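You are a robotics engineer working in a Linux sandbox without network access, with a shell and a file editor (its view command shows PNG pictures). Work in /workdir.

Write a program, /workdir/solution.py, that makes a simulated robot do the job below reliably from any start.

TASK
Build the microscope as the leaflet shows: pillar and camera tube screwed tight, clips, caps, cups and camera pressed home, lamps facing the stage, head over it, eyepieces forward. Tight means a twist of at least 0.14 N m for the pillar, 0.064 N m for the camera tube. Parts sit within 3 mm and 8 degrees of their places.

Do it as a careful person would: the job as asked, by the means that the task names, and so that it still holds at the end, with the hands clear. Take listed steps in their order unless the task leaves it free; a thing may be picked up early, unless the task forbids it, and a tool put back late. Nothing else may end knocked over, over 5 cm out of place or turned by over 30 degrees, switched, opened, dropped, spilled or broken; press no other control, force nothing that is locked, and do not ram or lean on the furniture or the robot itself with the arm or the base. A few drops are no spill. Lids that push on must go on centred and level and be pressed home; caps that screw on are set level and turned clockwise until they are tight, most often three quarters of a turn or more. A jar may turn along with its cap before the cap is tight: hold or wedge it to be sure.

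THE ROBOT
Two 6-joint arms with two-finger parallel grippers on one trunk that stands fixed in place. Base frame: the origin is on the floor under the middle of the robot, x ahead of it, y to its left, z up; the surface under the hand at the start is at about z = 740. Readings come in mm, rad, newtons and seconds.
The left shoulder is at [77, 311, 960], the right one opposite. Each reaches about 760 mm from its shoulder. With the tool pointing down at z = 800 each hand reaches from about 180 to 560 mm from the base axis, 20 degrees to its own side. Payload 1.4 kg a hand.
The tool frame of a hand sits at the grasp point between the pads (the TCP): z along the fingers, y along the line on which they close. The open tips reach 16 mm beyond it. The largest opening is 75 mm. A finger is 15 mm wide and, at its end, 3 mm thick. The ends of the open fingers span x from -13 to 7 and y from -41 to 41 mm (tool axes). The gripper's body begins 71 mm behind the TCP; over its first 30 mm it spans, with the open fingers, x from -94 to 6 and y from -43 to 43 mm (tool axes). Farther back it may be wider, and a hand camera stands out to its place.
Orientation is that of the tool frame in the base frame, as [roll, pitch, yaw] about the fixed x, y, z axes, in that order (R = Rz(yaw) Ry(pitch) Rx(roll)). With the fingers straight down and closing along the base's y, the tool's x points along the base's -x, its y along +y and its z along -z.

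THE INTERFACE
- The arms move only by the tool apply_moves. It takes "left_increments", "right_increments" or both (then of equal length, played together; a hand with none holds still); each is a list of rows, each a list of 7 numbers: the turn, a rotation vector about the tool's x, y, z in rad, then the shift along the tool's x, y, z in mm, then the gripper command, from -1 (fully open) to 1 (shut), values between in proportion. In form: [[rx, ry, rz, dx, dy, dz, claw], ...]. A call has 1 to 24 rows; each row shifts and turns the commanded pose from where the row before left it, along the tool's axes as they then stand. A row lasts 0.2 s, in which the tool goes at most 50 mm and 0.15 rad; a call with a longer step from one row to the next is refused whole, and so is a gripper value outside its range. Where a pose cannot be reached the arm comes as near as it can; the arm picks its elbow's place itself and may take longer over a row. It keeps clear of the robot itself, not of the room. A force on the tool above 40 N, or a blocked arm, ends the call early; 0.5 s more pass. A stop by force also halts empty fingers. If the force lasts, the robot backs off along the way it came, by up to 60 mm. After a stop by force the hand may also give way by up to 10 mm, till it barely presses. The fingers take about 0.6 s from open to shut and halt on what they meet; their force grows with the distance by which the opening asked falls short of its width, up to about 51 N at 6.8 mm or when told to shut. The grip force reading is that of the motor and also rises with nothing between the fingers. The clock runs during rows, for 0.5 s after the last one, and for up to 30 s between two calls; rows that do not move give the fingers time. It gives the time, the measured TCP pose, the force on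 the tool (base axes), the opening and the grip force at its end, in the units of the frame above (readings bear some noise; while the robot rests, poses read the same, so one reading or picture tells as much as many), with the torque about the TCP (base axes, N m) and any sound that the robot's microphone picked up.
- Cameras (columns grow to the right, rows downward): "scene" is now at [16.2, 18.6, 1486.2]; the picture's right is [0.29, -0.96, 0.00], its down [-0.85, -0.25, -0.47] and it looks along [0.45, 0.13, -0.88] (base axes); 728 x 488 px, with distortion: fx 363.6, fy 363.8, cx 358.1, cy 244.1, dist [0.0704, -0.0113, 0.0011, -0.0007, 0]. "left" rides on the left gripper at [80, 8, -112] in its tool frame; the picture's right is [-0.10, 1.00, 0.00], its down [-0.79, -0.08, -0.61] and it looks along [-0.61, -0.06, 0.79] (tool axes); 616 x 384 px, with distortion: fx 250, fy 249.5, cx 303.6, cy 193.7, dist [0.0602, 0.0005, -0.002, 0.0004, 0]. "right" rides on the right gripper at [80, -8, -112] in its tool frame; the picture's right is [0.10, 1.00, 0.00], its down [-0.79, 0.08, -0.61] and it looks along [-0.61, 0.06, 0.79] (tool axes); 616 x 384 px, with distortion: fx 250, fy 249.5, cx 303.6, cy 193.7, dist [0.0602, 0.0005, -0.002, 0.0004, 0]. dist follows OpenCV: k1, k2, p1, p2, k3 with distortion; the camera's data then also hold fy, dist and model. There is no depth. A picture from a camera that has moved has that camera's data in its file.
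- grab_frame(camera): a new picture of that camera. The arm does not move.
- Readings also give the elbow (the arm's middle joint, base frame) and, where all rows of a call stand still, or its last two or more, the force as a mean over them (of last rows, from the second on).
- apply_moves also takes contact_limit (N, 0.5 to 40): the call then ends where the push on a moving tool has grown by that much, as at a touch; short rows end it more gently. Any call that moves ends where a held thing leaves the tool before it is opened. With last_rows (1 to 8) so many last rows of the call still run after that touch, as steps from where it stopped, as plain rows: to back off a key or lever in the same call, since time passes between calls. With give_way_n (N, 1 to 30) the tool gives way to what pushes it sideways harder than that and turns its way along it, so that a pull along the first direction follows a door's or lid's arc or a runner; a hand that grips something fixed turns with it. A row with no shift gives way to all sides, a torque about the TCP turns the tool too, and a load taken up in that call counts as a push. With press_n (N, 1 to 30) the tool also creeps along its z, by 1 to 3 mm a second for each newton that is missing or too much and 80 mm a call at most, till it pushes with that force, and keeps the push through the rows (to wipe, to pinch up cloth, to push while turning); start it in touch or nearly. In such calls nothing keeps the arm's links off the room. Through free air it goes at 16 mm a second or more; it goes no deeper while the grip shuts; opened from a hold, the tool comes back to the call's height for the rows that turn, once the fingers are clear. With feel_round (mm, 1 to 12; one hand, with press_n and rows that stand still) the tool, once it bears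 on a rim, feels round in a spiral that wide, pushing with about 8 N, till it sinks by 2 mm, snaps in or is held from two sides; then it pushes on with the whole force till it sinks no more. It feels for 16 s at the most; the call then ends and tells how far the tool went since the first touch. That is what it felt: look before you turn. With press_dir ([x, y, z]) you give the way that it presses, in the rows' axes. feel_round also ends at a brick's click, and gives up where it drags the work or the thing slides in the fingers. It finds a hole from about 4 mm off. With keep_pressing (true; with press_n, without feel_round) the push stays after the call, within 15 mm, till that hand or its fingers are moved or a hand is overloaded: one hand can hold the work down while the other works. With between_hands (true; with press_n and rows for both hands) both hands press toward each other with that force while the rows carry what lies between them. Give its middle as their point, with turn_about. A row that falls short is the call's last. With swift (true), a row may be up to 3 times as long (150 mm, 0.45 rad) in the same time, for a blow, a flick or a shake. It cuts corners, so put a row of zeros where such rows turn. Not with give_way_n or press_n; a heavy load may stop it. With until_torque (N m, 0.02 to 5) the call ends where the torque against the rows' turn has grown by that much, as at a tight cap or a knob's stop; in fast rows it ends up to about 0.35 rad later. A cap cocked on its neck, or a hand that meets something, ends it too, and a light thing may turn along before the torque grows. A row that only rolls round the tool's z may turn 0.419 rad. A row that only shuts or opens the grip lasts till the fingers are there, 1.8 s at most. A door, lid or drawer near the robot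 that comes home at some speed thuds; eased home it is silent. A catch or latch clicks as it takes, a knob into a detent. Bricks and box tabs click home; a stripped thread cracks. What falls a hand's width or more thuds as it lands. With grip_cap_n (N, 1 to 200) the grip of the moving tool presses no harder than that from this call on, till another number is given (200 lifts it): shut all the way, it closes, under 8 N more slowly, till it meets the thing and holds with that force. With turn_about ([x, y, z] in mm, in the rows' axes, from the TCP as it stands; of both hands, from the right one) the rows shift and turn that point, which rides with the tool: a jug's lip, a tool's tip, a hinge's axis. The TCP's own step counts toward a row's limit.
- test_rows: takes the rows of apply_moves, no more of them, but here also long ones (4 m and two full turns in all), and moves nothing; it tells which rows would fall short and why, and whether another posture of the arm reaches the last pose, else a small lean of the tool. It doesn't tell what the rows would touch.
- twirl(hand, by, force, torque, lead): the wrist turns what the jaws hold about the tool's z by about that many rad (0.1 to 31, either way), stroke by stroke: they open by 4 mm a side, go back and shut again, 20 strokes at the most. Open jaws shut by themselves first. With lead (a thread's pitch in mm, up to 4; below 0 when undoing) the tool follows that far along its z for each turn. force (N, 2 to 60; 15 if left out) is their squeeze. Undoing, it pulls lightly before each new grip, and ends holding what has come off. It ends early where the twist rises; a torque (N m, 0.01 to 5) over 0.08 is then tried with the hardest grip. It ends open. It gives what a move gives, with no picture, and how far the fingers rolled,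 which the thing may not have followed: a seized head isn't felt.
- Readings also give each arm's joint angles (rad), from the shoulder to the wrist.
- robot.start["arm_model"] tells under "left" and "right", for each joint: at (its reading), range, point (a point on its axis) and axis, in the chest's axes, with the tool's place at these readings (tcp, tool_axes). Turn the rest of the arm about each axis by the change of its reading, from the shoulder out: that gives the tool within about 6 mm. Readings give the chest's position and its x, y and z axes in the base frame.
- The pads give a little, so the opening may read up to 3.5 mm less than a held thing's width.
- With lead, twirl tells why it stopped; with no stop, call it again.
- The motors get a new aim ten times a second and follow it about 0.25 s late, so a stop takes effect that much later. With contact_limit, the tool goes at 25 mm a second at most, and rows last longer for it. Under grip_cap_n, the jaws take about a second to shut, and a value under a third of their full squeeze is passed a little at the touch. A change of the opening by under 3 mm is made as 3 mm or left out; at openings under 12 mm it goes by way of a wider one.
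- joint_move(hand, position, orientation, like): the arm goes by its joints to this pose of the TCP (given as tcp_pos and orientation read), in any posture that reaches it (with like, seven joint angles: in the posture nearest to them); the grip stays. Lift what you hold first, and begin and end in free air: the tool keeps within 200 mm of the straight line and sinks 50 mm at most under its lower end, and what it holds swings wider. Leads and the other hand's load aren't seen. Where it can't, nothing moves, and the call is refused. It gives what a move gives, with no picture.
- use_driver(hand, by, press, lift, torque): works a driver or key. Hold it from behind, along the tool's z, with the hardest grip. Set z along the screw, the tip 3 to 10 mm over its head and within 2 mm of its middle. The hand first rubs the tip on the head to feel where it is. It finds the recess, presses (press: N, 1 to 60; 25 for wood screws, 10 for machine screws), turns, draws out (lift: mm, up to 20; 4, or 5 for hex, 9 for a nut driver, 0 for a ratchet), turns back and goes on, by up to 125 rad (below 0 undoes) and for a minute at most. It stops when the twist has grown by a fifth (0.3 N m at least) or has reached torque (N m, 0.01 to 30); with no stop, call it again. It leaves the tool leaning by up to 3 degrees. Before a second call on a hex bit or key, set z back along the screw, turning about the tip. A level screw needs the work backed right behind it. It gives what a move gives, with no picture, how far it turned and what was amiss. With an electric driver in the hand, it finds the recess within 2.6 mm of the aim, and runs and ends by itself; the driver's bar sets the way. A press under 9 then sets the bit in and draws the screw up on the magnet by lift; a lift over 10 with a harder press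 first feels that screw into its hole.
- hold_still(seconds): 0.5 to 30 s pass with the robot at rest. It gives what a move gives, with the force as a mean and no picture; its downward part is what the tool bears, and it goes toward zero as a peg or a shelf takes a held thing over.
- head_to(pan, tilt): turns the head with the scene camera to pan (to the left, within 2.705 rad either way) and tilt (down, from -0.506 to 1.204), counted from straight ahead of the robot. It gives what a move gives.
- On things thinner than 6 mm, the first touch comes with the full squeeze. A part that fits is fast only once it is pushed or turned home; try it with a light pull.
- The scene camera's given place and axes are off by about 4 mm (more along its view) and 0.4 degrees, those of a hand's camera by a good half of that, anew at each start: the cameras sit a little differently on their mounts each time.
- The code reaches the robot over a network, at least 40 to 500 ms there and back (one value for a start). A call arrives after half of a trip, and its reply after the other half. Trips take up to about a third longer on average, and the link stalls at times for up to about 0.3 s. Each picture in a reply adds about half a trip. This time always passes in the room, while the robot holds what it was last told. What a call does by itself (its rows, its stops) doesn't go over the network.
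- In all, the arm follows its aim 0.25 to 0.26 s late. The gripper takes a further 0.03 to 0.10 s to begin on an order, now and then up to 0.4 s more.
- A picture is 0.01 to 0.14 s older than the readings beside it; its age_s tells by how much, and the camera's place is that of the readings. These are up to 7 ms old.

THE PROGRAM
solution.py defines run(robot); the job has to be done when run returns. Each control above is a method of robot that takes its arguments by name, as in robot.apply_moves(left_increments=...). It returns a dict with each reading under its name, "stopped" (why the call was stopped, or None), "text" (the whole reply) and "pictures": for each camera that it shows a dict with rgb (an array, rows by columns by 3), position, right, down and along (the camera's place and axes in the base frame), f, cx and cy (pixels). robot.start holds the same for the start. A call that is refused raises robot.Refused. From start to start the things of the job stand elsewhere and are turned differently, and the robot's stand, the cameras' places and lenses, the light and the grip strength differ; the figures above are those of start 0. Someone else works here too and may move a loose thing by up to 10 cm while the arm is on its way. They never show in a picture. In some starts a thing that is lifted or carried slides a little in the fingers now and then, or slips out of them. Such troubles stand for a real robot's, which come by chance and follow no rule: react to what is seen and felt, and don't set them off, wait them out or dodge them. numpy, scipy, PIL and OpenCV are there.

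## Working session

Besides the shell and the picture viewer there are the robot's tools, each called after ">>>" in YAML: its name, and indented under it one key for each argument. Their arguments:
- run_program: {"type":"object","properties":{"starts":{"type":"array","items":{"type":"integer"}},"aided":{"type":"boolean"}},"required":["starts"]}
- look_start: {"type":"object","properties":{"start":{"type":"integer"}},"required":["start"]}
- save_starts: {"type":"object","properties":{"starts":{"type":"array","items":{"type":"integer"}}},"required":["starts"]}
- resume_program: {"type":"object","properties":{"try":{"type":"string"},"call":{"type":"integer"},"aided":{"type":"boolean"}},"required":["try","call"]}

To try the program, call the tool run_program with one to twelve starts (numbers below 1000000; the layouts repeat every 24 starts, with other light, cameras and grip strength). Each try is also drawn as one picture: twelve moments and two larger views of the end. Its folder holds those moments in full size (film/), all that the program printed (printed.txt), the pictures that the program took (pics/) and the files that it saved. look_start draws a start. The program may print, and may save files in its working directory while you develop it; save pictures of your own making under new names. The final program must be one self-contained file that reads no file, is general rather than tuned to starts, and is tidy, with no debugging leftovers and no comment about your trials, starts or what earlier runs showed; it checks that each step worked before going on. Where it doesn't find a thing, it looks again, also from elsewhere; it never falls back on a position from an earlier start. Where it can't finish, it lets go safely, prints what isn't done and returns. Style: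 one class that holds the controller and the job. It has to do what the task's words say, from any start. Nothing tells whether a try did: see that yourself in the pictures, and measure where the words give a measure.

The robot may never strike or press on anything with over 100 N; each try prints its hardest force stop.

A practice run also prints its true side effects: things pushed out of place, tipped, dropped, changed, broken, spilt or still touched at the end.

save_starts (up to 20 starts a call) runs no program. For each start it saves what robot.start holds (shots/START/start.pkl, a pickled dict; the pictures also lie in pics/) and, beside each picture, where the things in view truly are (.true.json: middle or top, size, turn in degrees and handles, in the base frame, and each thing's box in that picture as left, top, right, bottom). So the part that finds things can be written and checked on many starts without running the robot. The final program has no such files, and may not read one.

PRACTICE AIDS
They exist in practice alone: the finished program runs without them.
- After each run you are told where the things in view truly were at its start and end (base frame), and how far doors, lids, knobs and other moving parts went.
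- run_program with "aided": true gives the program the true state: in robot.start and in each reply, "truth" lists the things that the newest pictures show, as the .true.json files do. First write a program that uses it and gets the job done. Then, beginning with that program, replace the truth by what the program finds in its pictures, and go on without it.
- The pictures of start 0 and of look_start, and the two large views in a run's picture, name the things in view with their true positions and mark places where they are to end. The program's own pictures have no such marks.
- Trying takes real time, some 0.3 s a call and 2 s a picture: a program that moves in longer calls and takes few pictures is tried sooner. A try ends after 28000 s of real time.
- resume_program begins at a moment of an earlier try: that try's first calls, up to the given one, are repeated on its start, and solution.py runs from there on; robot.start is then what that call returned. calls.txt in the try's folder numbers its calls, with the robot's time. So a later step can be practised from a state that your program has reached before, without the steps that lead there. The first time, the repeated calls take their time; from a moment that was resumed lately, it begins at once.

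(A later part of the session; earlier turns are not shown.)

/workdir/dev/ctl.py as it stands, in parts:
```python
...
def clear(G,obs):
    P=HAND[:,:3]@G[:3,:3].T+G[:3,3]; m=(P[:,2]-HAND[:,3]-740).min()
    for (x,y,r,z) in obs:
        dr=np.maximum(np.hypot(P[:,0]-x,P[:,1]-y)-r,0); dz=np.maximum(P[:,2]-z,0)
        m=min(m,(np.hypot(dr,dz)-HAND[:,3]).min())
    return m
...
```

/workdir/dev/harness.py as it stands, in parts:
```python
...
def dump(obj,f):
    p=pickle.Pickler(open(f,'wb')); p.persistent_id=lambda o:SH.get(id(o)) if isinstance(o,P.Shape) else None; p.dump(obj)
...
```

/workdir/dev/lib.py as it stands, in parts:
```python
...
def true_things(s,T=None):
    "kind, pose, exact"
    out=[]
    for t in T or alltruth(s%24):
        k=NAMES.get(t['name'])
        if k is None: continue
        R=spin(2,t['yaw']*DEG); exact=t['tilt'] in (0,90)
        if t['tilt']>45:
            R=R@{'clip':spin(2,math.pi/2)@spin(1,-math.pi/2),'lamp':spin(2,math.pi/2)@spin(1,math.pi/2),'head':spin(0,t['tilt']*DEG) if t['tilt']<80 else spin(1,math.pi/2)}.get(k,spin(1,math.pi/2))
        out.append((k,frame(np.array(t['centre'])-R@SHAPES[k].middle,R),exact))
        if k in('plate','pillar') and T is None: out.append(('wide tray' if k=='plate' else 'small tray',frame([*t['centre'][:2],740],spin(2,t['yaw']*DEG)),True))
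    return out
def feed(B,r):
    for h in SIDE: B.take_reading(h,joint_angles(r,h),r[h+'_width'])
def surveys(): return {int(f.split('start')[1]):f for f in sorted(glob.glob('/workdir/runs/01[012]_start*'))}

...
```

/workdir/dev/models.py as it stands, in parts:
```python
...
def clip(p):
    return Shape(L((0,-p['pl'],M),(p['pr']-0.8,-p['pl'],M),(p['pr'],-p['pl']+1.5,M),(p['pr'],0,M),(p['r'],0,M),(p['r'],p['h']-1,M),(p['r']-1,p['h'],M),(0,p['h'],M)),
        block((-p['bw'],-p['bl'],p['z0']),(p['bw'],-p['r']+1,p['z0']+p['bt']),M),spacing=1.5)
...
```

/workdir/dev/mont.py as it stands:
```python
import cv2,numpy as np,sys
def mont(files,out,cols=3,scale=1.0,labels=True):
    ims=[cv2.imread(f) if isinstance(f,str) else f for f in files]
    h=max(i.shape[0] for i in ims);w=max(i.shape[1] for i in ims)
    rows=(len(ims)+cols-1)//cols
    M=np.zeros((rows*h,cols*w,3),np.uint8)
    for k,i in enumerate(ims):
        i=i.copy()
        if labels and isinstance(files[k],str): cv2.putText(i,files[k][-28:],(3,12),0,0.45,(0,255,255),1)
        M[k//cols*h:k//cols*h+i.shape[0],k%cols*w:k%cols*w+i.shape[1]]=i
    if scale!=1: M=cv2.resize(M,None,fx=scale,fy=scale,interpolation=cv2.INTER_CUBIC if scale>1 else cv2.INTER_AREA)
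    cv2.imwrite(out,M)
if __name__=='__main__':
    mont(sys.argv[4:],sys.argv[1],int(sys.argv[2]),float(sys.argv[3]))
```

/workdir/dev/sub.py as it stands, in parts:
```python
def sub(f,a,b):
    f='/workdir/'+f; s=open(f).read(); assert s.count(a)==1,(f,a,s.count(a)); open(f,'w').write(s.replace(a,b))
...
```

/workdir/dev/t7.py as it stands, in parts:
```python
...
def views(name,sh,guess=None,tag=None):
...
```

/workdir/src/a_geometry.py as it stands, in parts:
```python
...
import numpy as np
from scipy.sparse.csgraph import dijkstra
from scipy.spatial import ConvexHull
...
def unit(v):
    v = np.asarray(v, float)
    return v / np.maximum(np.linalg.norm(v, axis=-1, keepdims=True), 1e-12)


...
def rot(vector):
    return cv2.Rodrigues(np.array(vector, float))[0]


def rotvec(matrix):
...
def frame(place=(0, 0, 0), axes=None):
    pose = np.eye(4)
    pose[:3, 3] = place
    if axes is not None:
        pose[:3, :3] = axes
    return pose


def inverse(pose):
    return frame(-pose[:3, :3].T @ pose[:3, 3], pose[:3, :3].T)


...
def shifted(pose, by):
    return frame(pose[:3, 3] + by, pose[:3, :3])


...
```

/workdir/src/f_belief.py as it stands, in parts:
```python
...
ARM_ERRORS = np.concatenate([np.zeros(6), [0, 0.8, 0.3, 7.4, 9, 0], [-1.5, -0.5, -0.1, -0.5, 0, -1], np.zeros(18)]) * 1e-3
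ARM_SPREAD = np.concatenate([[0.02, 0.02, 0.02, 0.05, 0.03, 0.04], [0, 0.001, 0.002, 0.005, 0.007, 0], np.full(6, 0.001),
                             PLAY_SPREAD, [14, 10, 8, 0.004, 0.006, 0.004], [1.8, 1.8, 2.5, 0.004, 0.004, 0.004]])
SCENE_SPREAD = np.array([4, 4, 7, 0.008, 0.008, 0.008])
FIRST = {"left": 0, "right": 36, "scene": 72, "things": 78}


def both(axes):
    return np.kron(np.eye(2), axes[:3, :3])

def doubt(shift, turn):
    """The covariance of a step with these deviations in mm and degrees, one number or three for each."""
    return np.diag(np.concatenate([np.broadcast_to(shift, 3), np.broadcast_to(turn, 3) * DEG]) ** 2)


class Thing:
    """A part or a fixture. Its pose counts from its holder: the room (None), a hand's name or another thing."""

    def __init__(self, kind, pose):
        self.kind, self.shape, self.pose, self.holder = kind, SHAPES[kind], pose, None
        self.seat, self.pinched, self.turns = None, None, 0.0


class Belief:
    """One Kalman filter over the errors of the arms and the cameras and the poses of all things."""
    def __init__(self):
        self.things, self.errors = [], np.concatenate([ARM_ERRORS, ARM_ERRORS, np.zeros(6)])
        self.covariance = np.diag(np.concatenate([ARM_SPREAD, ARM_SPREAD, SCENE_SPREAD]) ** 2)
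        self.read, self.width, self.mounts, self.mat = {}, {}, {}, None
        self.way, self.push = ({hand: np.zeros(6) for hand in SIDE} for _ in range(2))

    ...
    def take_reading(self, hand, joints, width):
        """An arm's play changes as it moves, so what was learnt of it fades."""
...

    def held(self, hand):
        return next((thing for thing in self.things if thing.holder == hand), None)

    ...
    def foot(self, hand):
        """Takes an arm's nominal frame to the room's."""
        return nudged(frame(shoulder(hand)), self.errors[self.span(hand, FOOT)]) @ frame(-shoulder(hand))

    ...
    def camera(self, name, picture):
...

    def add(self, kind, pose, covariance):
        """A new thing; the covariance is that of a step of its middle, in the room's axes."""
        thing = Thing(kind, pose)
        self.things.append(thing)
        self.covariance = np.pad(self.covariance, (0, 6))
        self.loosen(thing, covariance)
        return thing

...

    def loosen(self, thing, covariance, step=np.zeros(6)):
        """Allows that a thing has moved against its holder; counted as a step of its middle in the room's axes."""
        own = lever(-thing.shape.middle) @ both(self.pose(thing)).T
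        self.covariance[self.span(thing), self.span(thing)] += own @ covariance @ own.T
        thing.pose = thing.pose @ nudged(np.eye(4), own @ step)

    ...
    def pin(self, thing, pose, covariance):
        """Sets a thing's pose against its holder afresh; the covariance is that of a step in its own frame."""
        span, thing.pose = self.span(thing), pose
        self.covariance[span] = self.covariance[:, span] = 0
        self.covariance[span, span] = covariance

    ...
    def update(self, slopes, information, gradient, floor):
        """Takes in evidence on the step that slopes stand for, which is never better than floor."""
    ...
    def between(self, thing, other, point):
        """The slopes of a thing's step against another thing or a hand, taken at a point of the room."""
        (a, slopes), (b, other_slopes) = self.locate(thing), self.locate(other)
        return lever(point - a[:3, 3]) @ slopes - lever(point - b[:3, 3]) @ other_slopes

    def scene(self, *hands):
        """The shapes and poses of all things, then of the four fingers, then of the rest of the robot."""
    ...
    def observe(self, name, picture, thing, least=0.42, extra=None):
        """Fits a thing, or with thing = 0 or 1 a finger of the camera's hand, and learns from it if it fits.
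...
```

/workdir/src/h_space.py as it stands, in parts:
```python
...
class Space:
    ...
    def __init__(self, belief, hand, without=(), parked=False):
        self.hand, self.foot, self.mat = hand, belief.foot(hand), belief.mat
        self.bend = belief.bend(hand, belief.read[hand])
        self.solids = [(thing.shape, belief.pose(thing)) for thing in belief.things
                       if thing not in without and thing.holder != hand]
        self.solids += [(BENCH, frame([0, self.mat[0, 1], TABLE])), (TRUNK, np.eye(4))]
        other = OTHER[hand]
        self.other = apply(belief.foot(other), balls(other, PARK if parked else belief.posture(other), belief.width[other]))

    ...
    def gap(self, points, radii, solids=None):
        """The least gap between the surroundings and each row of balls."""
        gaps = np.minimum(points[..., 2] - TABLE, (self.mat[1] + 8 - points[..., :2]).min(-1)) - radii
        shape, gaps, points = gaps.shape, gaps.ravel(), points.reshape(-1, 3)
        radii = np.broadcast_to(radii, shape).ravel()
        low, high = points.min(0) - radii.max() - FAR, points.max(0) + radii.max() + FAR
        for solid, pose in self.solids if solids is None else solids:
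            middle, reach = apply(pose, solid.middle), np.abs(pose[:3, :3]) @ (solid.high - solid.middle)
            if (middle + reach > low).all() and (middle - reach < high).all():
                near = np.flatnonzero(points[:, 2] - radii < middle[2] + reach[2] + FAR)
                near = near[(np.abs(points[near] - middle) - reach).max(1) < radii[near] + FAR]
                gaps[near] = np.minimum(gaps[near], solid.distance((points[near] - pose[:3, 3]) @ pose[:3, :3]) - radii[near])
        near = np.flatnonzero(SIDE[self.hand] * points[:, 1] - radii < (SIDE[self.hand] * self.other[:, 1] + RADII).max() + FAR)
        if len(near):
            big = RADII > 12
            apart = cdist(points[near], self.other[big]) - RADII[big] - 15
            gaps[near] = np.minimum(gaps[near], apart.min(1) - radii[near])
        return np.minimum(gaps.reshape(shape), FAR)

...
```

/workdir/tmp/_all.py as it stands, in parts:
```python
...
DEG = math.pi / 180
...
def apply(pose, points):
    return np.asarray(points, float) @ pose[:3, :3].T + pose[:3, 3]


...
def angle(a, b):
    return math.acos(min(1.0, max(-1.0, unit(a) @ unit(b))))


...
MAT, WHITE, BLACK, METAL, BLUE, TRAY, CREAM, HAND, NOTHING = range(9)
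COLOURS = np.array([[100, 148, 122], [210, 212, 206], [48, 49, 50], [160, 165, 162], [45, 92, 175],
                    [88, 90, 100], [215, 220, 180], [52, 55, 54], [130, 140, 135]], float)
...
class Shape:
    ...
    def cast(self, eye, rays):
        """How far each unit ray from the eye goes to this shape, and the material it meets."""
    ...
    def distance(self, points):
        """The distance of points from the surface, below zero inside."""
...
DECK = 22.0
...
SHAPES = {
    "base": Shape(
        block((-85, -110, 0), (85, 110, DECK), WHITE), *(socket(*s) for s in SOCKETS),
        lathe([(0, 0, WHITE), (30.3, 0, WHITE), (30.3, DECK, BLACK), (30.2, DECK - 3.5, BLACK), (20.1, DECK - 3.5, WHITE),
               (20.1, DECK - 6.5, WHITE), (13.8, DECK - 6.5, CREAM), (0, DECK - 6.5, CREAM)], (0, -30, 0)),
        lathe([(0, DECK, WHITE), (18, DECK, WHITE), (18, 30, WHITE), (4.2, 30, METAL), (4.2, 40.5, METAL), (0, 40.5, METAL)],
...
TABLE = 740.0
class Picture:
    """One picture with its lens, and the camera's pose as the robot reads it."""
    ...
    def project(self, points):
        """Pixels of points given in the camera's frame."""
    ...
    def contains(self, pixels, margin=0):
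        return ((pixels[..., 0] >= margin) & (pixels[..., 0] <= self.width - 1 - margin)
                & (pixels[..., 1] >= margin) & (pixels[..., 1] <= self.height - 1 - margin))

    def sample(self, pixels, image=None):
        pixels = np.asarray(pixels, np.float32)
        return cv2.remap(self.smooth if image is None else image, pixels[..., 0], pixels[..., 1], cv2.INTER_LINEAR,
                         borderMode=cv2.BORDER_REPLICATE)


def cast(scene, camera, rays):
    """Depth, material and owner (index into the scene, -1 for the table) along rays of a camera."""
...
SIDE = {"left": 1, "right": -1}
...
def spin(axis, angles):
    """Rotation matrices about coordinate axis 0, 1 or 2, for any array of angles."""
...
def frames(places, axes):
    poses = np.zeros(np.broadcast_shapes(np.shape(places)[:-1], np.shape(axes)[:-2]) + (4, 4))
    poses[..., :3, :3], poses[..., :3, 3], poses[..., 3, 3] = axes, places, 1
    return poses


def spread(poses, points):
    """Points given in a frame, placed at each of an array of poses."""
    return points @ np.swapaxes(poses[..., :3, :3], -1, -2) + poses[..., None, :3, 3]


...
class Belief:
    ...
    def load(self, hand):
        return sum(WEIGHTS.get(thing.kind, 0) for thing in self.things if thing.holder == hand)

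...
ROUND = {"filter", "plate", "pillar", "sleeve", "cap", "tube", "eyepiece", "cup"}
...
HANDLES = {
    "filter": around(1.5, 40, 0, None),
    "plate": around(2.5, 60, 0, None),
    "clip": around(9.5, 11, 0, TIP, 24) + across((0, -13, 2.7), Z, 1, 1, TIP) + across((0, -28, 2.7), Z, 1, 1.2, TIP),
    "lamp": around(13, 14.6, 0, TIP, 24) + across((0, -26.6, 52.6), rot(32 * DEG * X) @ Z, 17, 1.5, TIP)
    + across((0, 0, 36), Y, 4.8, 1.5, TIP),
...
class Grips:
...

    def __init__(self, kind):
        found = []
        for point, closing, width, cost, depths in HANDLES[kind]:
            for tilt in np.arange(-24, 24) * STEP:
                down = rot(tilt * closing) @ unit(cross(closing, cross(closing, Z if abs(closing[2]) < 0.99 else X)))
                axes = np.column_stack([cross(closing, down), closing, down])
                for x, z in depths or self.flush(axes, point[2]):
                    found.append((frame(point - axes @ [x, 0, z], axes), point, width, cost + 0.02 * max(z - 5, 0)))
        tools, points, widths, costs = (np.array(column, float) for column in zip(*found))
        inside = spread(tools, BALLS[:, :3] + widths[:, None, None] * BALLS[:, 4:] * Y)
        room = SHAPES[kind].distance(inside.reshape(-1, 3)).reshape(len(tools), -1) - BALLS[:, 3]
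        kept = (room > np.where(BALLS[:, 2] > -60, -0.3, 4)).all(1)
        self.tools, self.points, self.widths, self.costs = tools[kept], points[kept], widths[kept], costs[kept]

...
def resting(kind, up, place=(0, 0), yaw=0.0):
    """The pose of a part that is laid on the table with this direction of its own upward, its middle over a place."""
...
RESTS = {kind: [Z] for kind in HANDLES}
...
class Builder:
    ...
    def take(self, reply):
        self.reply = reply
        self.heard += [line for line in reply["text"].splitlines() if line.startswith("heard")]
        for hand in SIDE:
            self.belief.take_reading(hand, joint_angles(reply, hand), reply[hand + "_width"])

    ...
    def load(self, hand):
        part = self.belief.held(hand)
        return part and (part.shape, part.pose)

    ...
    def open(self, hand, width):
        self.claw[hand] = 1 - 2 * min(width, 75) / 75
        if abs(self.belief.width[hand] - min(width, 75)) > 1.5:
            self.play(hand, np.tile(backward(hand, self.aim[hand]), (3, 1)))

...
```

View /workdir/tmp/a.png

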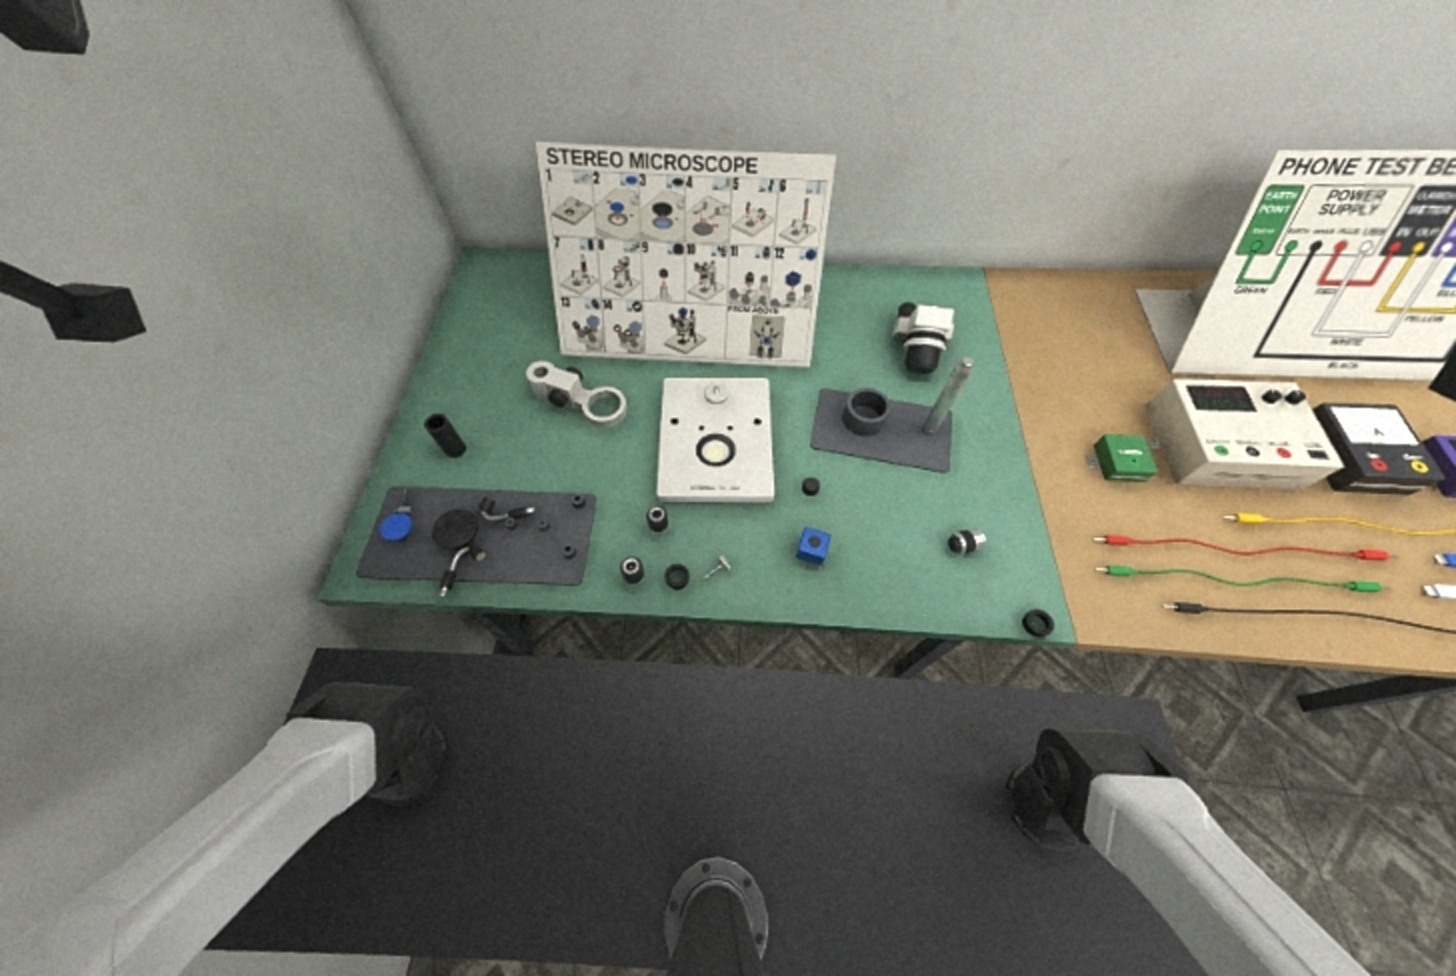

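View /workdir/tmp/b.png

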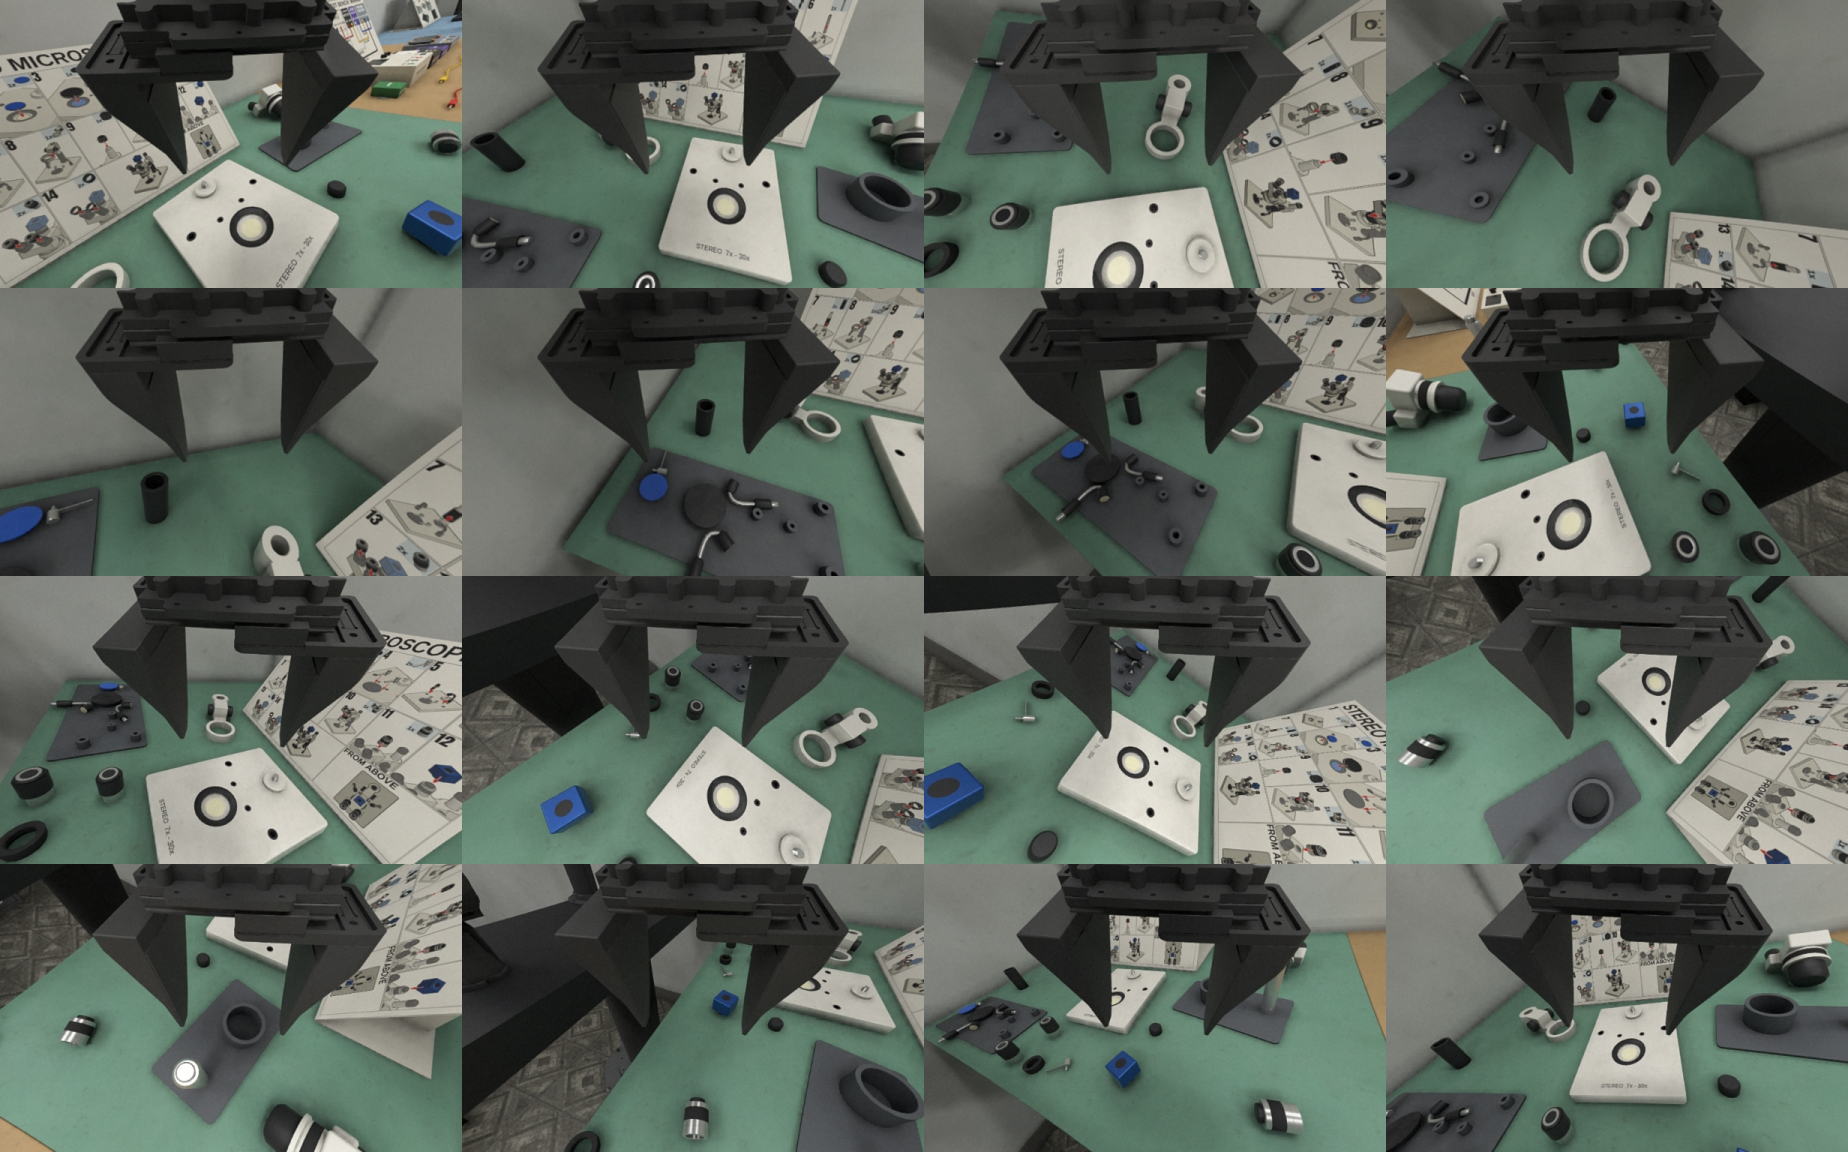

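```bash
cd /workdir/dev; cat > t35.py <<'EOF'
from lib import *
import collections
D=collections.defaultdict(list)
for s in range(24):
    for k,p in pickle.load(open(f'../tmp/fit_{s}.pkl','rb')):
        if k in HANDLES: D[k].append((s,p[2,:3],apply(p,SHAPES[k].cloud)[:,2].min()-740))
for k,v in D.items():
    ups=[resting(k,u)[2,:3] for u in RESTS[k]]
    print(k,len(v),[np.round(u,2) for u in ups])
    for s,u,z in v:
        a=min((abs(math.acos(u[2])-math.acos(w[2])) if k in ROUND else angle(u,w)) for w in ups)/DEG
        if a>6 or abs(z)>2.5:
            if k in('filter','plate','pillar'): continue
            print('    ',s,np.round(u,2),'off %.0f z %.1f'%(a,z))
    if k in ROUND or k=='camera': print('   upright',sum(u[2]>.7 for _,u,_ in v),'lying',sum(abs(u[2])<.7 for _,u,_ in v),'flipped',sum(u[2]<-.7 for _,u,_ in v))
EOF
python t35.py
```

```text
filter 24 [array([0., 0., 1.])]
   upright 24 lying 0 flipped 0
plate 24 [array([0., 0., 1.])]
   upright 24 lying 0 flipped 0
lamp 48 [array([ 1.  , -0.06, -0.  ]), array([-1.  , -0.06, -0.  ])]
     1 [-0.99 -0.15 -0.06] off 6 z -0.1
     5 [-1.    0.05 -0.06] off 7 z -0.6
     5 [-0.96 -0.27 -0.  ] off 12 z -0.6
     6 [-0.91  0.06 -0.41] off 25 z -5.3
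     6 [-1.   -0.01  0.02] off 3 z 5.2
     14 [-0.93  0.37 -0.06] off 25 z -6.0
     15 [-0.97 -0.22  0.06] off 10 z -0.4
     17 [-1.   -0.01  0.04] off 3 z 4.2
     21 [-0.88  0.18  0.43] off 29 z -3.9
     21 [-1. -0. -0.] off 3 z 4.5
sleeve 24 [array([0., 0., 1.])]
   upright 24 lying 0 flipped 0
arm 24 [array([0., 0., 1.])]
head 24 [array([0., 0., 1.])]
     0 [ 0.04 -0.1   0.99] off 6 z 4.0
     1 [0.01 0.01 1.  ] off 0 z 9.1
     2 [0.   0.01 1.  ] off 0 z 9.1
     3 [-0.    0.01  1.  ] off 0 z 4.6
     6 [0.01 0.88 0.47] off 62 z 0.1
     7 [-0.01  0.88  0.48] off 62 z 1.0
     11 [0.01 0.88 0.48] off 61 z 0.8
     16 [-1.  0.  0.] off 90 z -2.1
     18 [-0.02 -0.14  0.99] off 8 z 0.4
     19 [-0.01  0.88  0.48] off 61 z 0.8
     20 [ 0.04 -0.11  0.99] off 7 z -0.0
     21 [0.   0.01 1.  ] off 0 z 9.2
eyepiece 48 [array([0., 0., 1.]), array([ 0.99, -0.1 , -0.  ])]
   upright 48 lying 0 flipped 0
clip 48 [array([1.  , 0.03, 0.  ]), array([-1.  ,  0.03,  0.  ])]
     1 [1.   0.05 0.02] off 1 z 4.0
     3 [1.   0.01 0.  ] off 1 z 4.2
     4 [1.   0.03 0.  ] off 0 z 4.2
     4 [ 1.    0.02 -0.02] off 1 z 4.8
     6 [ 1.    0.02 -0.01] off 1 z 4.6
     7 [ 1.    0.04 -0.02] off 1 z 4.3
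     8 [0.88 0.47 0.06] off 27 z -8.8
     9 [1.   0.03 0.01] off 1 z 3.6
     11 [ 1.    0.04 -0.02] off 1 z 4.3
     11 [0.93 0.28 0.25] off 21 z -0.6
     12 [1.   0.01 0.  ] off 2 z 4.9
     16 [ 1.   -0.   -0.01] off 2 z 4.6
     18 [ 1.    0.01 -0.01] off 2 z 3.8
     20 [ 1.    0.01 -0.03] off 2 z 4.0
     21 [ 1.    0.02 -0.02] off 1 z 4.9
     23 [ 1.   -0.    0.02] off 2 z 5.2
pillar 24 [array([0., 0., 1.])]
   upright 24 lying 0 flipped 0
cap 24 [array([0., 0., 1.]), array([ 0.99,  0.12, -0.  ])]
   upright 24 lying 0 flipped 0
tube 24 [array([0., 0., 1.]), array([ 0.99, -0.1 ,  0.  ])]
   upright 0 lying 24 flipped 0
camera 24 [array([0., 0., 1.]), array([1., 0., 0.])]
   upright 24 lying 0 flipped 0
```

```bash
cd /workdir; mkdir -p bak/src_2140 && cp src/*.py bak/src_2140/; cd dev; python - <<'EOF'
from sub import *
sub('src/f_belief.py','''FIRST = {"left": 0, "right": 36, "scene": 72, "things": 78}
''','''FIRST = {"left": 0, "right": 36, "scene": 72, "things": 78}
KIT = ["leaflet", "base", "wide tray", "small tray", "head", "arm", "pillar", "sleeve", "camera", "plate", "filter", "lamp",
       "lamp", "eyepiece", "eyepiece", "tube", "cup", "cup", "cap", "clip", "clip"]
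NOWHERE = frame([-1e4, 0, -1e4])
''')
sub('src/f_belief.py','''    def __init__(self, kind, pose):
        self.kind, self.shape, self.pose, self.holder = kind, SHAPES[kind], pose, None
        self.seat, self.pinched, self.turns = None, None, 0.0
''','''    def __init__(self, kind):
        self.kind, self.shape, self.pose, self.holder = kind, SHAPES[kind], NOWHERE, None
        self.seat, self.pinched, self.clue, self.turns = None, None, None, 0.0

    @property
    def lost(self):
        return self.holder is None and self.pose[2, 3] < 0
''')
sub('src/f_belief.py','''        self.things, self.errors = [], np.concatenate([ARM_ERRORS, ARM_ERRORS, np.zeros(6)])
        self.covariance = np.diag(np.concatenate([ARM_SPREAD, ARM_SPREAD, SCENE_SPREAD]) ** 2)
        self.read, self.width, self.mounts, self.mat = {}, {}, {}, None
''','''        self.things, self.errors = [Thing(kind) for kind in KIT], np.concatenate([ARM_ERRORS, ARM_ERRORS, np.zeros(6)])
        self.covariance = np.diag(np.concatenate([ARM_SPREAD, ARM_SPREAD, SCENE_SPREAD, np.zeros(6 * len(KIT))]) ** 2)
        self.read, self.width, self.mounts, self.greens, self.mat, self.floor = {}, {}, {}, {}, None, TABLE
''')
between('src/f_belief.py','    def add(self, kind, pose, covariance):','    def loosen(self','''    def place(self, thing, pose, covariance=np.zeros((6, 6))):
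        """Sets a thing down in the room; the covariance is that of a step of its middle, in the room's axes."""
        thing.holder = None
        self.pin(thing, pose, 0)
        self.loosen(thing, covariance)

''')
sub('src/f_belief.py','''    def held(self, hand):''','''    def arms(self):
        return {hand: (self.read[hand], self.width[hand], self.way[hand], self.push[hand]) for hand in SIDE}

    def recall(self, arms):
        """Takes the arms to be as they were at another time."""
        for hand, (read, width, way, push) in arms.items():
            self.take_reading(hand, read, width)
            self.way[hand], self.push[hand] = way, push

    def state(self):
        return self.errors.copy(), self.covariance.copy(), [thing.pose for thing in self.things], self.arms()

    def restore(self, state):
        self.recall(state[3])
        self.errors, self.covariance = state[0].copy(), state[1].copy()
        for thing, pose in zip(self.things, state[2]):
            thing.pose = pose

    def of(self, *kinds):
        return [thing for thing in self.things if thing.kind in kinds]

    def held(self, hand):''')
sub('src/h_space.py','''self.hand, self.foot, self.mat = hand, belief.foot(hand), belief.mat''','''self.hand, self.foot, self.mat, self.floor = hand, belief.foot(hand), belief.mat, belief.floor''')
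sub('src/h_space.py','''gaps = np.minimum(points[..., 2] - TABLE,''','''gaps = np.minimum(points[..., 2] - self.floor,''')
EOF
cat sub.py; sed -n '/def place/,/def pin/p' ../src/f_belief.py
cat > ../src/i_finder.py <<'EOF'
# ---------------------------------------------------------------- finding things

# For each material, against the mat: mean and deviation of the logs of brightness, redness and blueness.
TINTS = np.array([[(-0.05, 0, 0), (0.22, 0.025, 0.025)], [(0.25, 0.27, 0.09), (0.33, 0.035, 0.035)],
                  [(-1.08, 0.2, 0.12), (0.35, 0.08, 0.06)], [(-0.05, 0.2, 0.09), (0.45, 0.08, 0.05)],
                  [(-0.55, -0.23, 0.68), (0.35, 0.15, 0.17)], [(-0.5, 0.24, 0.17), (0.2, 0.025, 0.022)],
                  [(0.54, 0.28, 0), (0.2, 0.04, 0.05)]], np.float32)
LEVELS = (0, 4.5, 14, DECK)
CELLS = {"base": 7, "wide tray": 6, "small tray": 6, "head": 6, "arm": 5, "lamp": 3, "clip": 2.5}
LIES = {kind: [X, -X, Y, -Y, -Z] for kind in ("head", "arm")}
LIES.update(pillar=[X], sleeve=[X], camera=[-Z], cap=[-Z], tube=[-Z], eyepiece=[-Z], clip=[-Z])


def likeness(colours, green):
    """How well colours go with each material, as logs, where the mat has this colour."""
    tints = np.log((colours + 6) / (green + 6)) @ np.array([[0, 1, 0], [1, -1, -1], [0, 0, 1]], np.float32)
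    return np.stack([np.log(np.exp(-0.5 * (((tints - mean) / scatter) ** 2).sum(-1)) / scatter.prod() + 5)
                     for mean, scatter in TINTS])


def greenish(colours):
    return (colours[..., 1] > 1.17 * colours[..., 0]) & (colours[..., 1] > 1.05 * colours[..., 2])


def find_mat(picture, camera):
    """The mat's near right and far left corners, and whether it ends within the picture."""
    _, labels, sizes, _ = cv2.connectedComponentsWithStats(greenish(picture.smooth).astype(np.uint8))
    pixels = np.argwhere(labels == 1 + sizes[1:, 4].argmax())[::3, ::-1]
    rays = picture.rays(pixels) @ camera[:3, :3].T
    places = camera[:2, 3] + rays[:, :2] * (TABLE - camera[2, 3]) / rays[:, 2:]
    return np.percentile(places, [0.2, 99.8], axis=0), picture.contains(pixels, 2).all()


def find_leaflet(picture, camera, mat):
    """The leaflet's pose, by where its white rim borders on the mat."""
    green = greenish(picture.smooth)
    white = (picture.smooth.min(2) > np.median(picture.smooth[green, 1])) & ~green
    guesses = np.mgrid[mat[1, 0] - 290:mat[1, 0] - 160:4, mat[:, 1].mean() - 200:mat[:, 1].mean() + 200:6, -9:9.1:1.5].reshape(3, -1).T
    poses, merit = frames(np.column_stack([guesses[:, :2], 0 * guesses[:, 0] + TABLE]), spin(2, guesses[:, 2] * DEG)), 0
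    for inward in (4, 9, -4, -9):
        rim = [(0, y, inward) for y in range(-210, 211, 30)] + [(0, way * (218 - inward), z) for z in range(10, 121, 22) for way in (1, -1)]
        pixels = picture.project(spread(inverse(camera) @ poses, rim @ rot(38 * DEG * Y).T))
        merit += picture.sample(pixels, (white if inward > 0 else green).astype(np.float32)).mean(1)
    return poses[merit.argmax()]


class View:
    """A picture with the arms as they stood, to be set against what is known."""

    def __init__(self, belief, name, picture):
        self.name, self.picture, self.arms = name, picture, belief.arms()
        green = greenish(picture.smooth[::4, ::4])
        if green.sum() > 150 or name not in belief.greens:
            belief.greens[name] = np.median(picture.smooth[::4, ::4][green], 0) if green.any() else COLOURS[MAT]
        self.green = belief.greens[name]

    def prepare(self, belief):
        """Draws all that is known into the picture, freed of distortion."""
        picture = self.picture
        belief.recall(self.arms)
        self.camera = belief.camera(self.name, picture)[0]
        self.likes = (8 * likeness(cv2.undistort(picture.smooth, picture.lens, picture.distortion), self.green)).astype(np.int8)
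        pixels = np.mgrid[0.5:picture.width:2, 0.5:picture.height:2].T
        self.rays = unit(np.dstack([pixels, np.ones(pixels.shape[:2])]) @ np.linalg.inv(picture.lens).T).astype(np.float32)
        rays = self.rays @ self.camera[:3, :3].T
        self.depth = ((TABLE - 2 - self.camera[2, 3]) / np.minimum(rays[..., 2], -1e-3)).astype(np.float32)
        places = self.camera[:2, 3] + rays[..., :2] * self.depth[..., None]
        known = ((places > belief.mat[0] + 4) & (places < belief.mat[1] - 4)).all(-1) & picture.contains(picture.project(self.rays), 3)
        self.material = np.where(known, MAT, NOTHING).astype(np.uint8)
        for shape, pose in belief.scene():
            self.draw(shape, pose)

    def draw(self, shape, pose):
        seen = inverse(pose) @ self.camera
        for rows in np.array_split(np.arange(len(self.rays)), 8):
            depth, material = (v.reshape(len(rows), -1) for v in shape.cast(seen[:3, 3], self.rays[rows].reshape(-1, 3) @ seen[:3, :3].T))
            nearer = (depth < self.depth[rows]) & (self.material[rows] != HAND)
            self.depth[rows] = np.where(nearer, depth, self.depth[rows])
            self.material[rows] = np.where(nearer, NOTHING if shape is SHAPES["leaflet"] else material, self.material[rows])

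    def gains(self, materials):
        """For each pixel: how much better these materials explain it than what is known, and how deep it is free."""
        size, known = self.likes.shape[:0:-1], np.zeros(self.likes.shape[1:], np.int8)
        for material, likes in enumerate(self.likes):
            near = cv2.dilate((self.material == material).astype(np.uint8), np.ones((3, 3)))
            known = np.maximum(known, likes * cv2.resize(near, size, interpolation=cv2.INTER_NEAREST).view(np.int8))
        free = self.depth * self.rays[..., 2] * ~cv2.dilate((self.material >= HAND).astype(np.uint8), np.ones((5, 5))).view(bool)
        gain = np.clip((self.likes[materials].max(0) - known) / np.float32(20), -1, 1)
        return np.dstack([gain, cv2.resize(free, size, interpolation=cv2.INTER_NEAREST)])

    def sharpness(self, points):
        """Pixels to the millimetre at these points, as a mean; nothing where they are hidden."""
        inside = apply(inverse(self.camera), points)
        pixels = (inside @ self.picture.lens.T)[:, :2] / np.maximum(inside[:, 2:], 1)
        column, row = (np.clip(pixels, 0, [self.picture.width - 1, self.picture.height - 1]) / 2).astype(int).T
        seen = self.picture.contains(pixels, 8) & (self.depth[row, column] > np.linalg.norm(inside, axis=1) - 6)
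        return np.mean(seen * (inside[:, 2] > 20) * np.minimum(self.picture.lens[0, 0] / np.linalg.norm(inside, axis=1), 1.3))


class Evidence:
    """How much all views speak for one kind of thing at each cell of the room over the mat."""

    def __init__(self, belief, views, kind):
        self.kind, self.cell, shape = kind, CELLS.get(kind, 3.5), SHAPES[kind]
        self.points = shape.cloud[np.unique((shape.cloud / (shape.radius / 6)).round(), axis=0, return_index=True)[1]]
        self.usual = RESTS.get(kind, [Z]) + [Y] * (kind == "head")
        self.rests = [resting(kind, up) if kind in HANDLES else frame([0, 0, TABLE]) @ frame(-shape.middle * [1, 1, 0])
                      for up in self.usual + LIES.get(kind, [])]
        top = max(apply(rest, self.points)[:, 2].max() for rest in self.rests) + 30 - TABLE
        self.low = np.append(belief.mat[0] - 30, TABLE)
        size = (np.append(belief.mat[1] - belief.mat[0] + 60, top) / self.cell).astype(int)
        total, weight = np.zeros((2, size[2], size[1], size[0]), np.float32)
        materials = sorted({int(m) for m in shape.cones[:, 10]} | {m for _, m in shape.solids})
        for view in views:
            gains, lens = view.gains([m for m in materials if m != CREAM]), view.picture.lens
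            seen = lens @ (inverse(view.camera) @ frame(self.low, self.cell * np.eye(3)))[:3]
            level = (np.arange(size[1])[:, None] * seen[2, 1] + np.arange(size[0]) * seen[2, 0]).astype(np.float32)
            for k in range(size[2]):
                plane = np.column_stack([seen[:, :2], seen[:, 3] + k * seen[:, 2]])
                layer, depth = cv2.warpPerspective(gains, plane, size[:2], flags=cv2.WARP_INVERSE_MAP), level + np.float32(plane[2, 2])
                counts = ((depth > 20) & (depth < layer[..., 1] + 3)) * np.float32(lens[0, 0]) / np.maximum(depth, 200)
                total[k] += counts * layer[..., 0]
                weight[k] += counts
        self.volume = np.ascontiguousarray((total / (weight + 0.15)).T)
        places = self.low + self.cell * np.mgrid[:size[0], :size[1], :1].reshape(3, -1).T
        eye = places.mean(0) + 1e5 * Z
        ground = [1e5 - cast(belief.scene()[:len(KIT)], frame(eye), unit(part - eye))[0] for part in np.array_split(places, 16)]
        self.ground = cv2.dilate(np.concatenate(ground).reshape(size[:2]), np.ones((int(shape.radius / self.cell) | 1,) * 2))

    def fill(self, poses):
        """The mean evidence over the thing's surface, for each of these poses."""
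        cells = (spread(poses, self.points) - self.low) / self.cell
        found = map_coordinates(self.volume, np.moveaxis(cells, -1, 0), order=1, mode="nearest")
        return found.mean(-1) + np.minimum(cells[..., 2].min(-1) * self.cell + 1, 0) / 20

    def guesses(self, count):
        """The poses, lying flat on some level, that have the most evidence and differ; each with a bonus if it is usual."""
        found, shape, strides = [], SHAPES[self.kind], np.array(self.volume.strides) // 4
        core = self.points[shape.distance(self.points[:, None].repeat(1, 1)[:, 0] * 0.9 + 0.1 * shape.middle).argmin()]
        for which, rest in enumerate(self.rests):
            turns = 1 if self.kind in ROUND and abs(rest[2, 2]) > 0.7 else int(np.clip(shape.radius * 4 / self.cell, 24, 90))
            for level in LEVELS if self.kind in HANDLES else (0,):
                pose = shifted(rest, level * Z - apply(rest, core) * [1, 1, 0])
                layer = self.volume[..., round((apply(pose, core)[2] - TABLE) / self.cell)]
                layer = np.where(self.ground > level - 1 if level else True, layer, -1).ravel()
                spots = np.argpartition(-layer, 2500)[:2500] if self.kind in HANDLES else np.flatnonzero(layer > 0)
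                spots = spots[layer[spots] > 0]
                for yaw in np.arange(turns if len(spots) else 0) * 2 * math.pi / turns:
                    there = frame(axes=spin(2, yaw)) @ pose
                    offsets = ((apply(there, self.points) - TABLE * Z) / self.cell).round().astype(int) @ strides
                    merit = self.volume.take(spots[:, None] * strides[1] + offsets, mode="clip").mean(1)
                    for i in np.argsort(-merit)[:1 + 300 // turns]:
                        place = self.low[:2] + self.cell * np.array(divmod(spots[i], self.volume.shape[1]))
                        bonus = 0.06 * (which < len(self.usual))
                        found.append((merit[i] + bonus, shifted(there, np.append(place, 0)), bonus))
        chosen, marks = [], np.array([shape.low * Z, shape.high * Z]) if self.kind in ROUND else self.points[::8]
        for _, pose, bonus in sorted(found, key=lambda guess: -guess[0])[:3000]:
            if all(np.linalg.norm(apply(pose, marks) - apply(other, marks), axis=1).mean() > 4 + 0.2 * shape.radius for other, _ in chosen):
                chosen.append((pose, bonus))
                if len(chosen) == count:
                    break
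        return chosen

    def climb(self, pose, free):
        """The pose near this one that has the most evidence; it may tilt and rise only if it is free to."""
        random, shape = np.random.default_rng(0), SHAPES[self.kind]
        scale = self.cell * np.array([1, 1, free, *np.array([1.5 * free, 1.5 * free, 1.5]) / shape.radius])
        for share in (1, 1, 1, 0.7, 0.5, 0.35):
            steps, middle = random.standard_normal((150, 6)) * scale * share, apply(pose, shape.middle)
            steps[0] = 0
            poses = frames(middle + steps[:, :3], Rotation.from_rotvec(steps[:, 3:]).as_matrix()) @ frame(-middle) @ pose
            pose = poses[self.fill(poses).argmax()]
        return pose


def find(belief, views, thing):
    """Places a lost thing where the views speak most for it, if its edges are there too. Gives how sure that is."""
    evidence, start, best = Evidence(belief, views, thing.kind), belief.state(), (0, None)
    guesses, trials = evidence.guesses(12), []
    for free in (False, True) if thing.kind in HANDLES else (False,):
        climbed = [(evidence.climb(pose, free), bonus) for pose, bonus in guesses]
        ranked = sorted(((evidence.fill(pose), bonus, pose) for pose, bonus in climbed), key=lambda trial: -trial[0] - trial[1])
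        trials += [(*trial, free) for trial in ranked[:4] if trial[0] > 0.6 * ranked[0][0]]
    for fill, bonus, pose, free in trials:
        belief.restore(start)
        turn = 1.5 * evidence.cell / thing.shape.radius / DEG
        belief.place(thing, pose, doubt(3, turn + 2) if free else doubt((3, 3, 0.5), (1, 1, turn)) if thing.kind in HANDLES
                     else doubt((4, 4, 0.05), (0.02, 0.02, turn)))
        sharp = np.array([view.sharpness(apply(pose, evidence.points)) for view in views])
        found = counted = 0
        for i in np.argsort(-sharp)[:6]:
            if sharp[i] > 0.1 and (counted < 2 or found > 0.3 * counted):
                belief.recall(views[i].arms)
                share = belief.observe(views[i].name, views[i].picture, thing, least=0.3)
                found, counted = (found + sharp[i] * share, counted + sharp[i]) if share is not None else (found, counted)
        merit = found / (counted + 0.1) + 0.5 * fill + bonus - 0.04 * free
        TRACE.append((thing.kind, fill, found / (counted + 0.1), counted, bonus, free, merit, belief.pose(thing)))
        if merit > best[0]:
            best = merit, belief.state(), apply(pose, thing.shape.middle)
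    belief.restore(best[1] if best[0] > 0.6 else start)
    belief.recall(start[3])
    if best[1] is not None:
        thing.clue = best[2]
    if not thing.lost:
        for view in views:
            view.draw(thing.shape, thing.pose)
    return best[0]


TRACE = []


EOF
sed -i 's/^from scipy.sparse.csgraph import dijkstra/from scipy.ndimage import map_coordinates\nfrom scipy.sparse.csgraph import dijkstra/' ../src/a_geometry.py
cat > t36.py <<'EOF'
"finder over the surveys"
from lib import *
cv2.setNumThreads(1)
def entries(s): return [e for e in pickle.load(open(surveys()[s]+'/log.pkl','rb')) if 'pic' in e]
def setup(B,e):
    feed(B,e['r'])
    for h in SIDE: B.way[h]=e['way'][h].copy()
def err(kind,pose,ref):
    sh=SHAPES[kind]; c=[p for k,p in ref if k==kind]
    if not c: return ''
    p=min(c,key=lambda p:np.linalg.norm(apply(p,sh.middle)-apply(pose,sh.middle)))
    d=np.linalg.norm(apply(p,sh.middle)-apply(pose,sh.middle)); a=angle(p[:3,2],pose[:3,2]) if kind in ROUND or kind=='camera' else np.linalg.norm(rotvec(inverse(p)@pose))
    return d,a/DEG
def go(s,verbose=False):
    t0=time.time(); E=entries(s); B=Belief(); setup(B,E[0]); pic=Picture(E[0]['pic']); B.mat,whole=find_mat(pic,pic.read); ref=pickle.load(open(f'../tmp/fit_{s}.pkl','rb'))
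    B.place(B.things[0],find_leaflet(pic,pic.read,B.mat)); views=[View(B,'scene',pic)]; views[0].prepare(B); out=[]; M={}
    def do(t):
        TRACE.clear(); t1=time.time(); M[t]=find(B,views,t)
        if verbose:
            print(t.kind,'%.1fs'%(time.time()-t1))
            for k,fill,sh,cn,bo,fr,me,p in TRACE: print('    fill %.2f share %.2f n %.1f bonus %.2f free %d merit %.2f'%(fill,sh,cn,bo,fr,me),apply(p,t.shape.middle).round(),p[2,:3].round(1),np.round(err(k,p,ref) or 0,1))
    for t in B.things[1:4]: do(t)
    for e in E[1:-1]:
        setup(B,e); pic=Picture(e['pic']); name=e['cam']
        for f in (0,1): B.observe(name,pic,f)
        for t in B.things[1:4]: B.observe(name,pic,t)
        views.append(View(B,name,pic))
    for group in (B.things[4:11],B.things[11:]):
        for v in views: v.prepare(B)
        for t in group: do(t)
    for t in B.things[1:]:
        e=None if t.lost else err(t.kind,t.pose,ref)
        if t.lost or (e and (e[0]>4 or e[1]>7)) or M[t]<0.8: out.append('%s %s m%.2f'%(t.kind,'LOST' if t.lost else np.round(e or 0,0),M[t]))
    print(s,(B.mat[1]-B.mat[0]).round(),whole,'%.0fs'%(time.time()-t0),'cups',[t.pose[:3,3].round() for t in B.of('cup')],' | '.join(out),flush=True)
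    pickle.dump([(t.kind,t.pose) for t in B.things],open(f'../tmp/found_{s}.pkl','wb'))
    return B,views
if __name__=='__main__':
    for s in sys.argv[1:]: go(int(s.strip('v')),'v' in s)
EOF
export OMP_NUM_THREADS=1; /usr/bin/time -v python t36.py 6v 2>&1 | grep -v '^\s*\(Page\|Swaps\|File\|Socket\|Signals\|Average\|Major\|Minor\|Vol\|Invol\|Exit\|System\|Percent\|Command\)'
```

```text
def sub(f,a,b):
    f='/workdir/'+f; s=open(f).read(); assert s.count(a)==1,(f,a,s.count(a)); open(f,'w').write(s.replace(a,b))
def between(f,a,b,new):
    f='/workdir/'+f; s=open(f).read(); i=s.index(a); j=s.index(b,i) if b else len(s); open(f,'w').write(s[:i]+new+s[j:])
    def place(self, thing, pose, covariance=np.zeros((6, 6))):
        """Sets a thing down in the room; the covariance is that of a step of its middle, in the room's axes."""
        thing.holder = None
        self.pin(thing, pose, 0)
        self.loosen(thing, covariance)

    def loosen(self, thing, covariance, step=np.zeros(6)):
        """Allows that a thing has moved against its holder; counted as a step of its middle in the room's axes."""
        own = lever(-thing.shape.middle) @ both(self.pose(thing)).T
        self.covariance[self.span(thing), self.span(thing)] += own @ covariance @ own.T
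        thing.pose = thing.pose @ nudged(np.eye(4), own @ step)

    def in_grip(self, part, shift, turn):
        """The covariance of a step of a held part's middle, for deviations at the pinched point in the tool's axes."""
        moves = lever(self.pose(part)[:3, :3] @ (part.shape.middle - part.pinched)) @ both(self.pose(part.holder))
        return moves @ doubt(shift, turn) @ moves.T

    def pin(self, thing, pose, covariance):
bash: line 505: /usr/bin/time: No such file or directory
```

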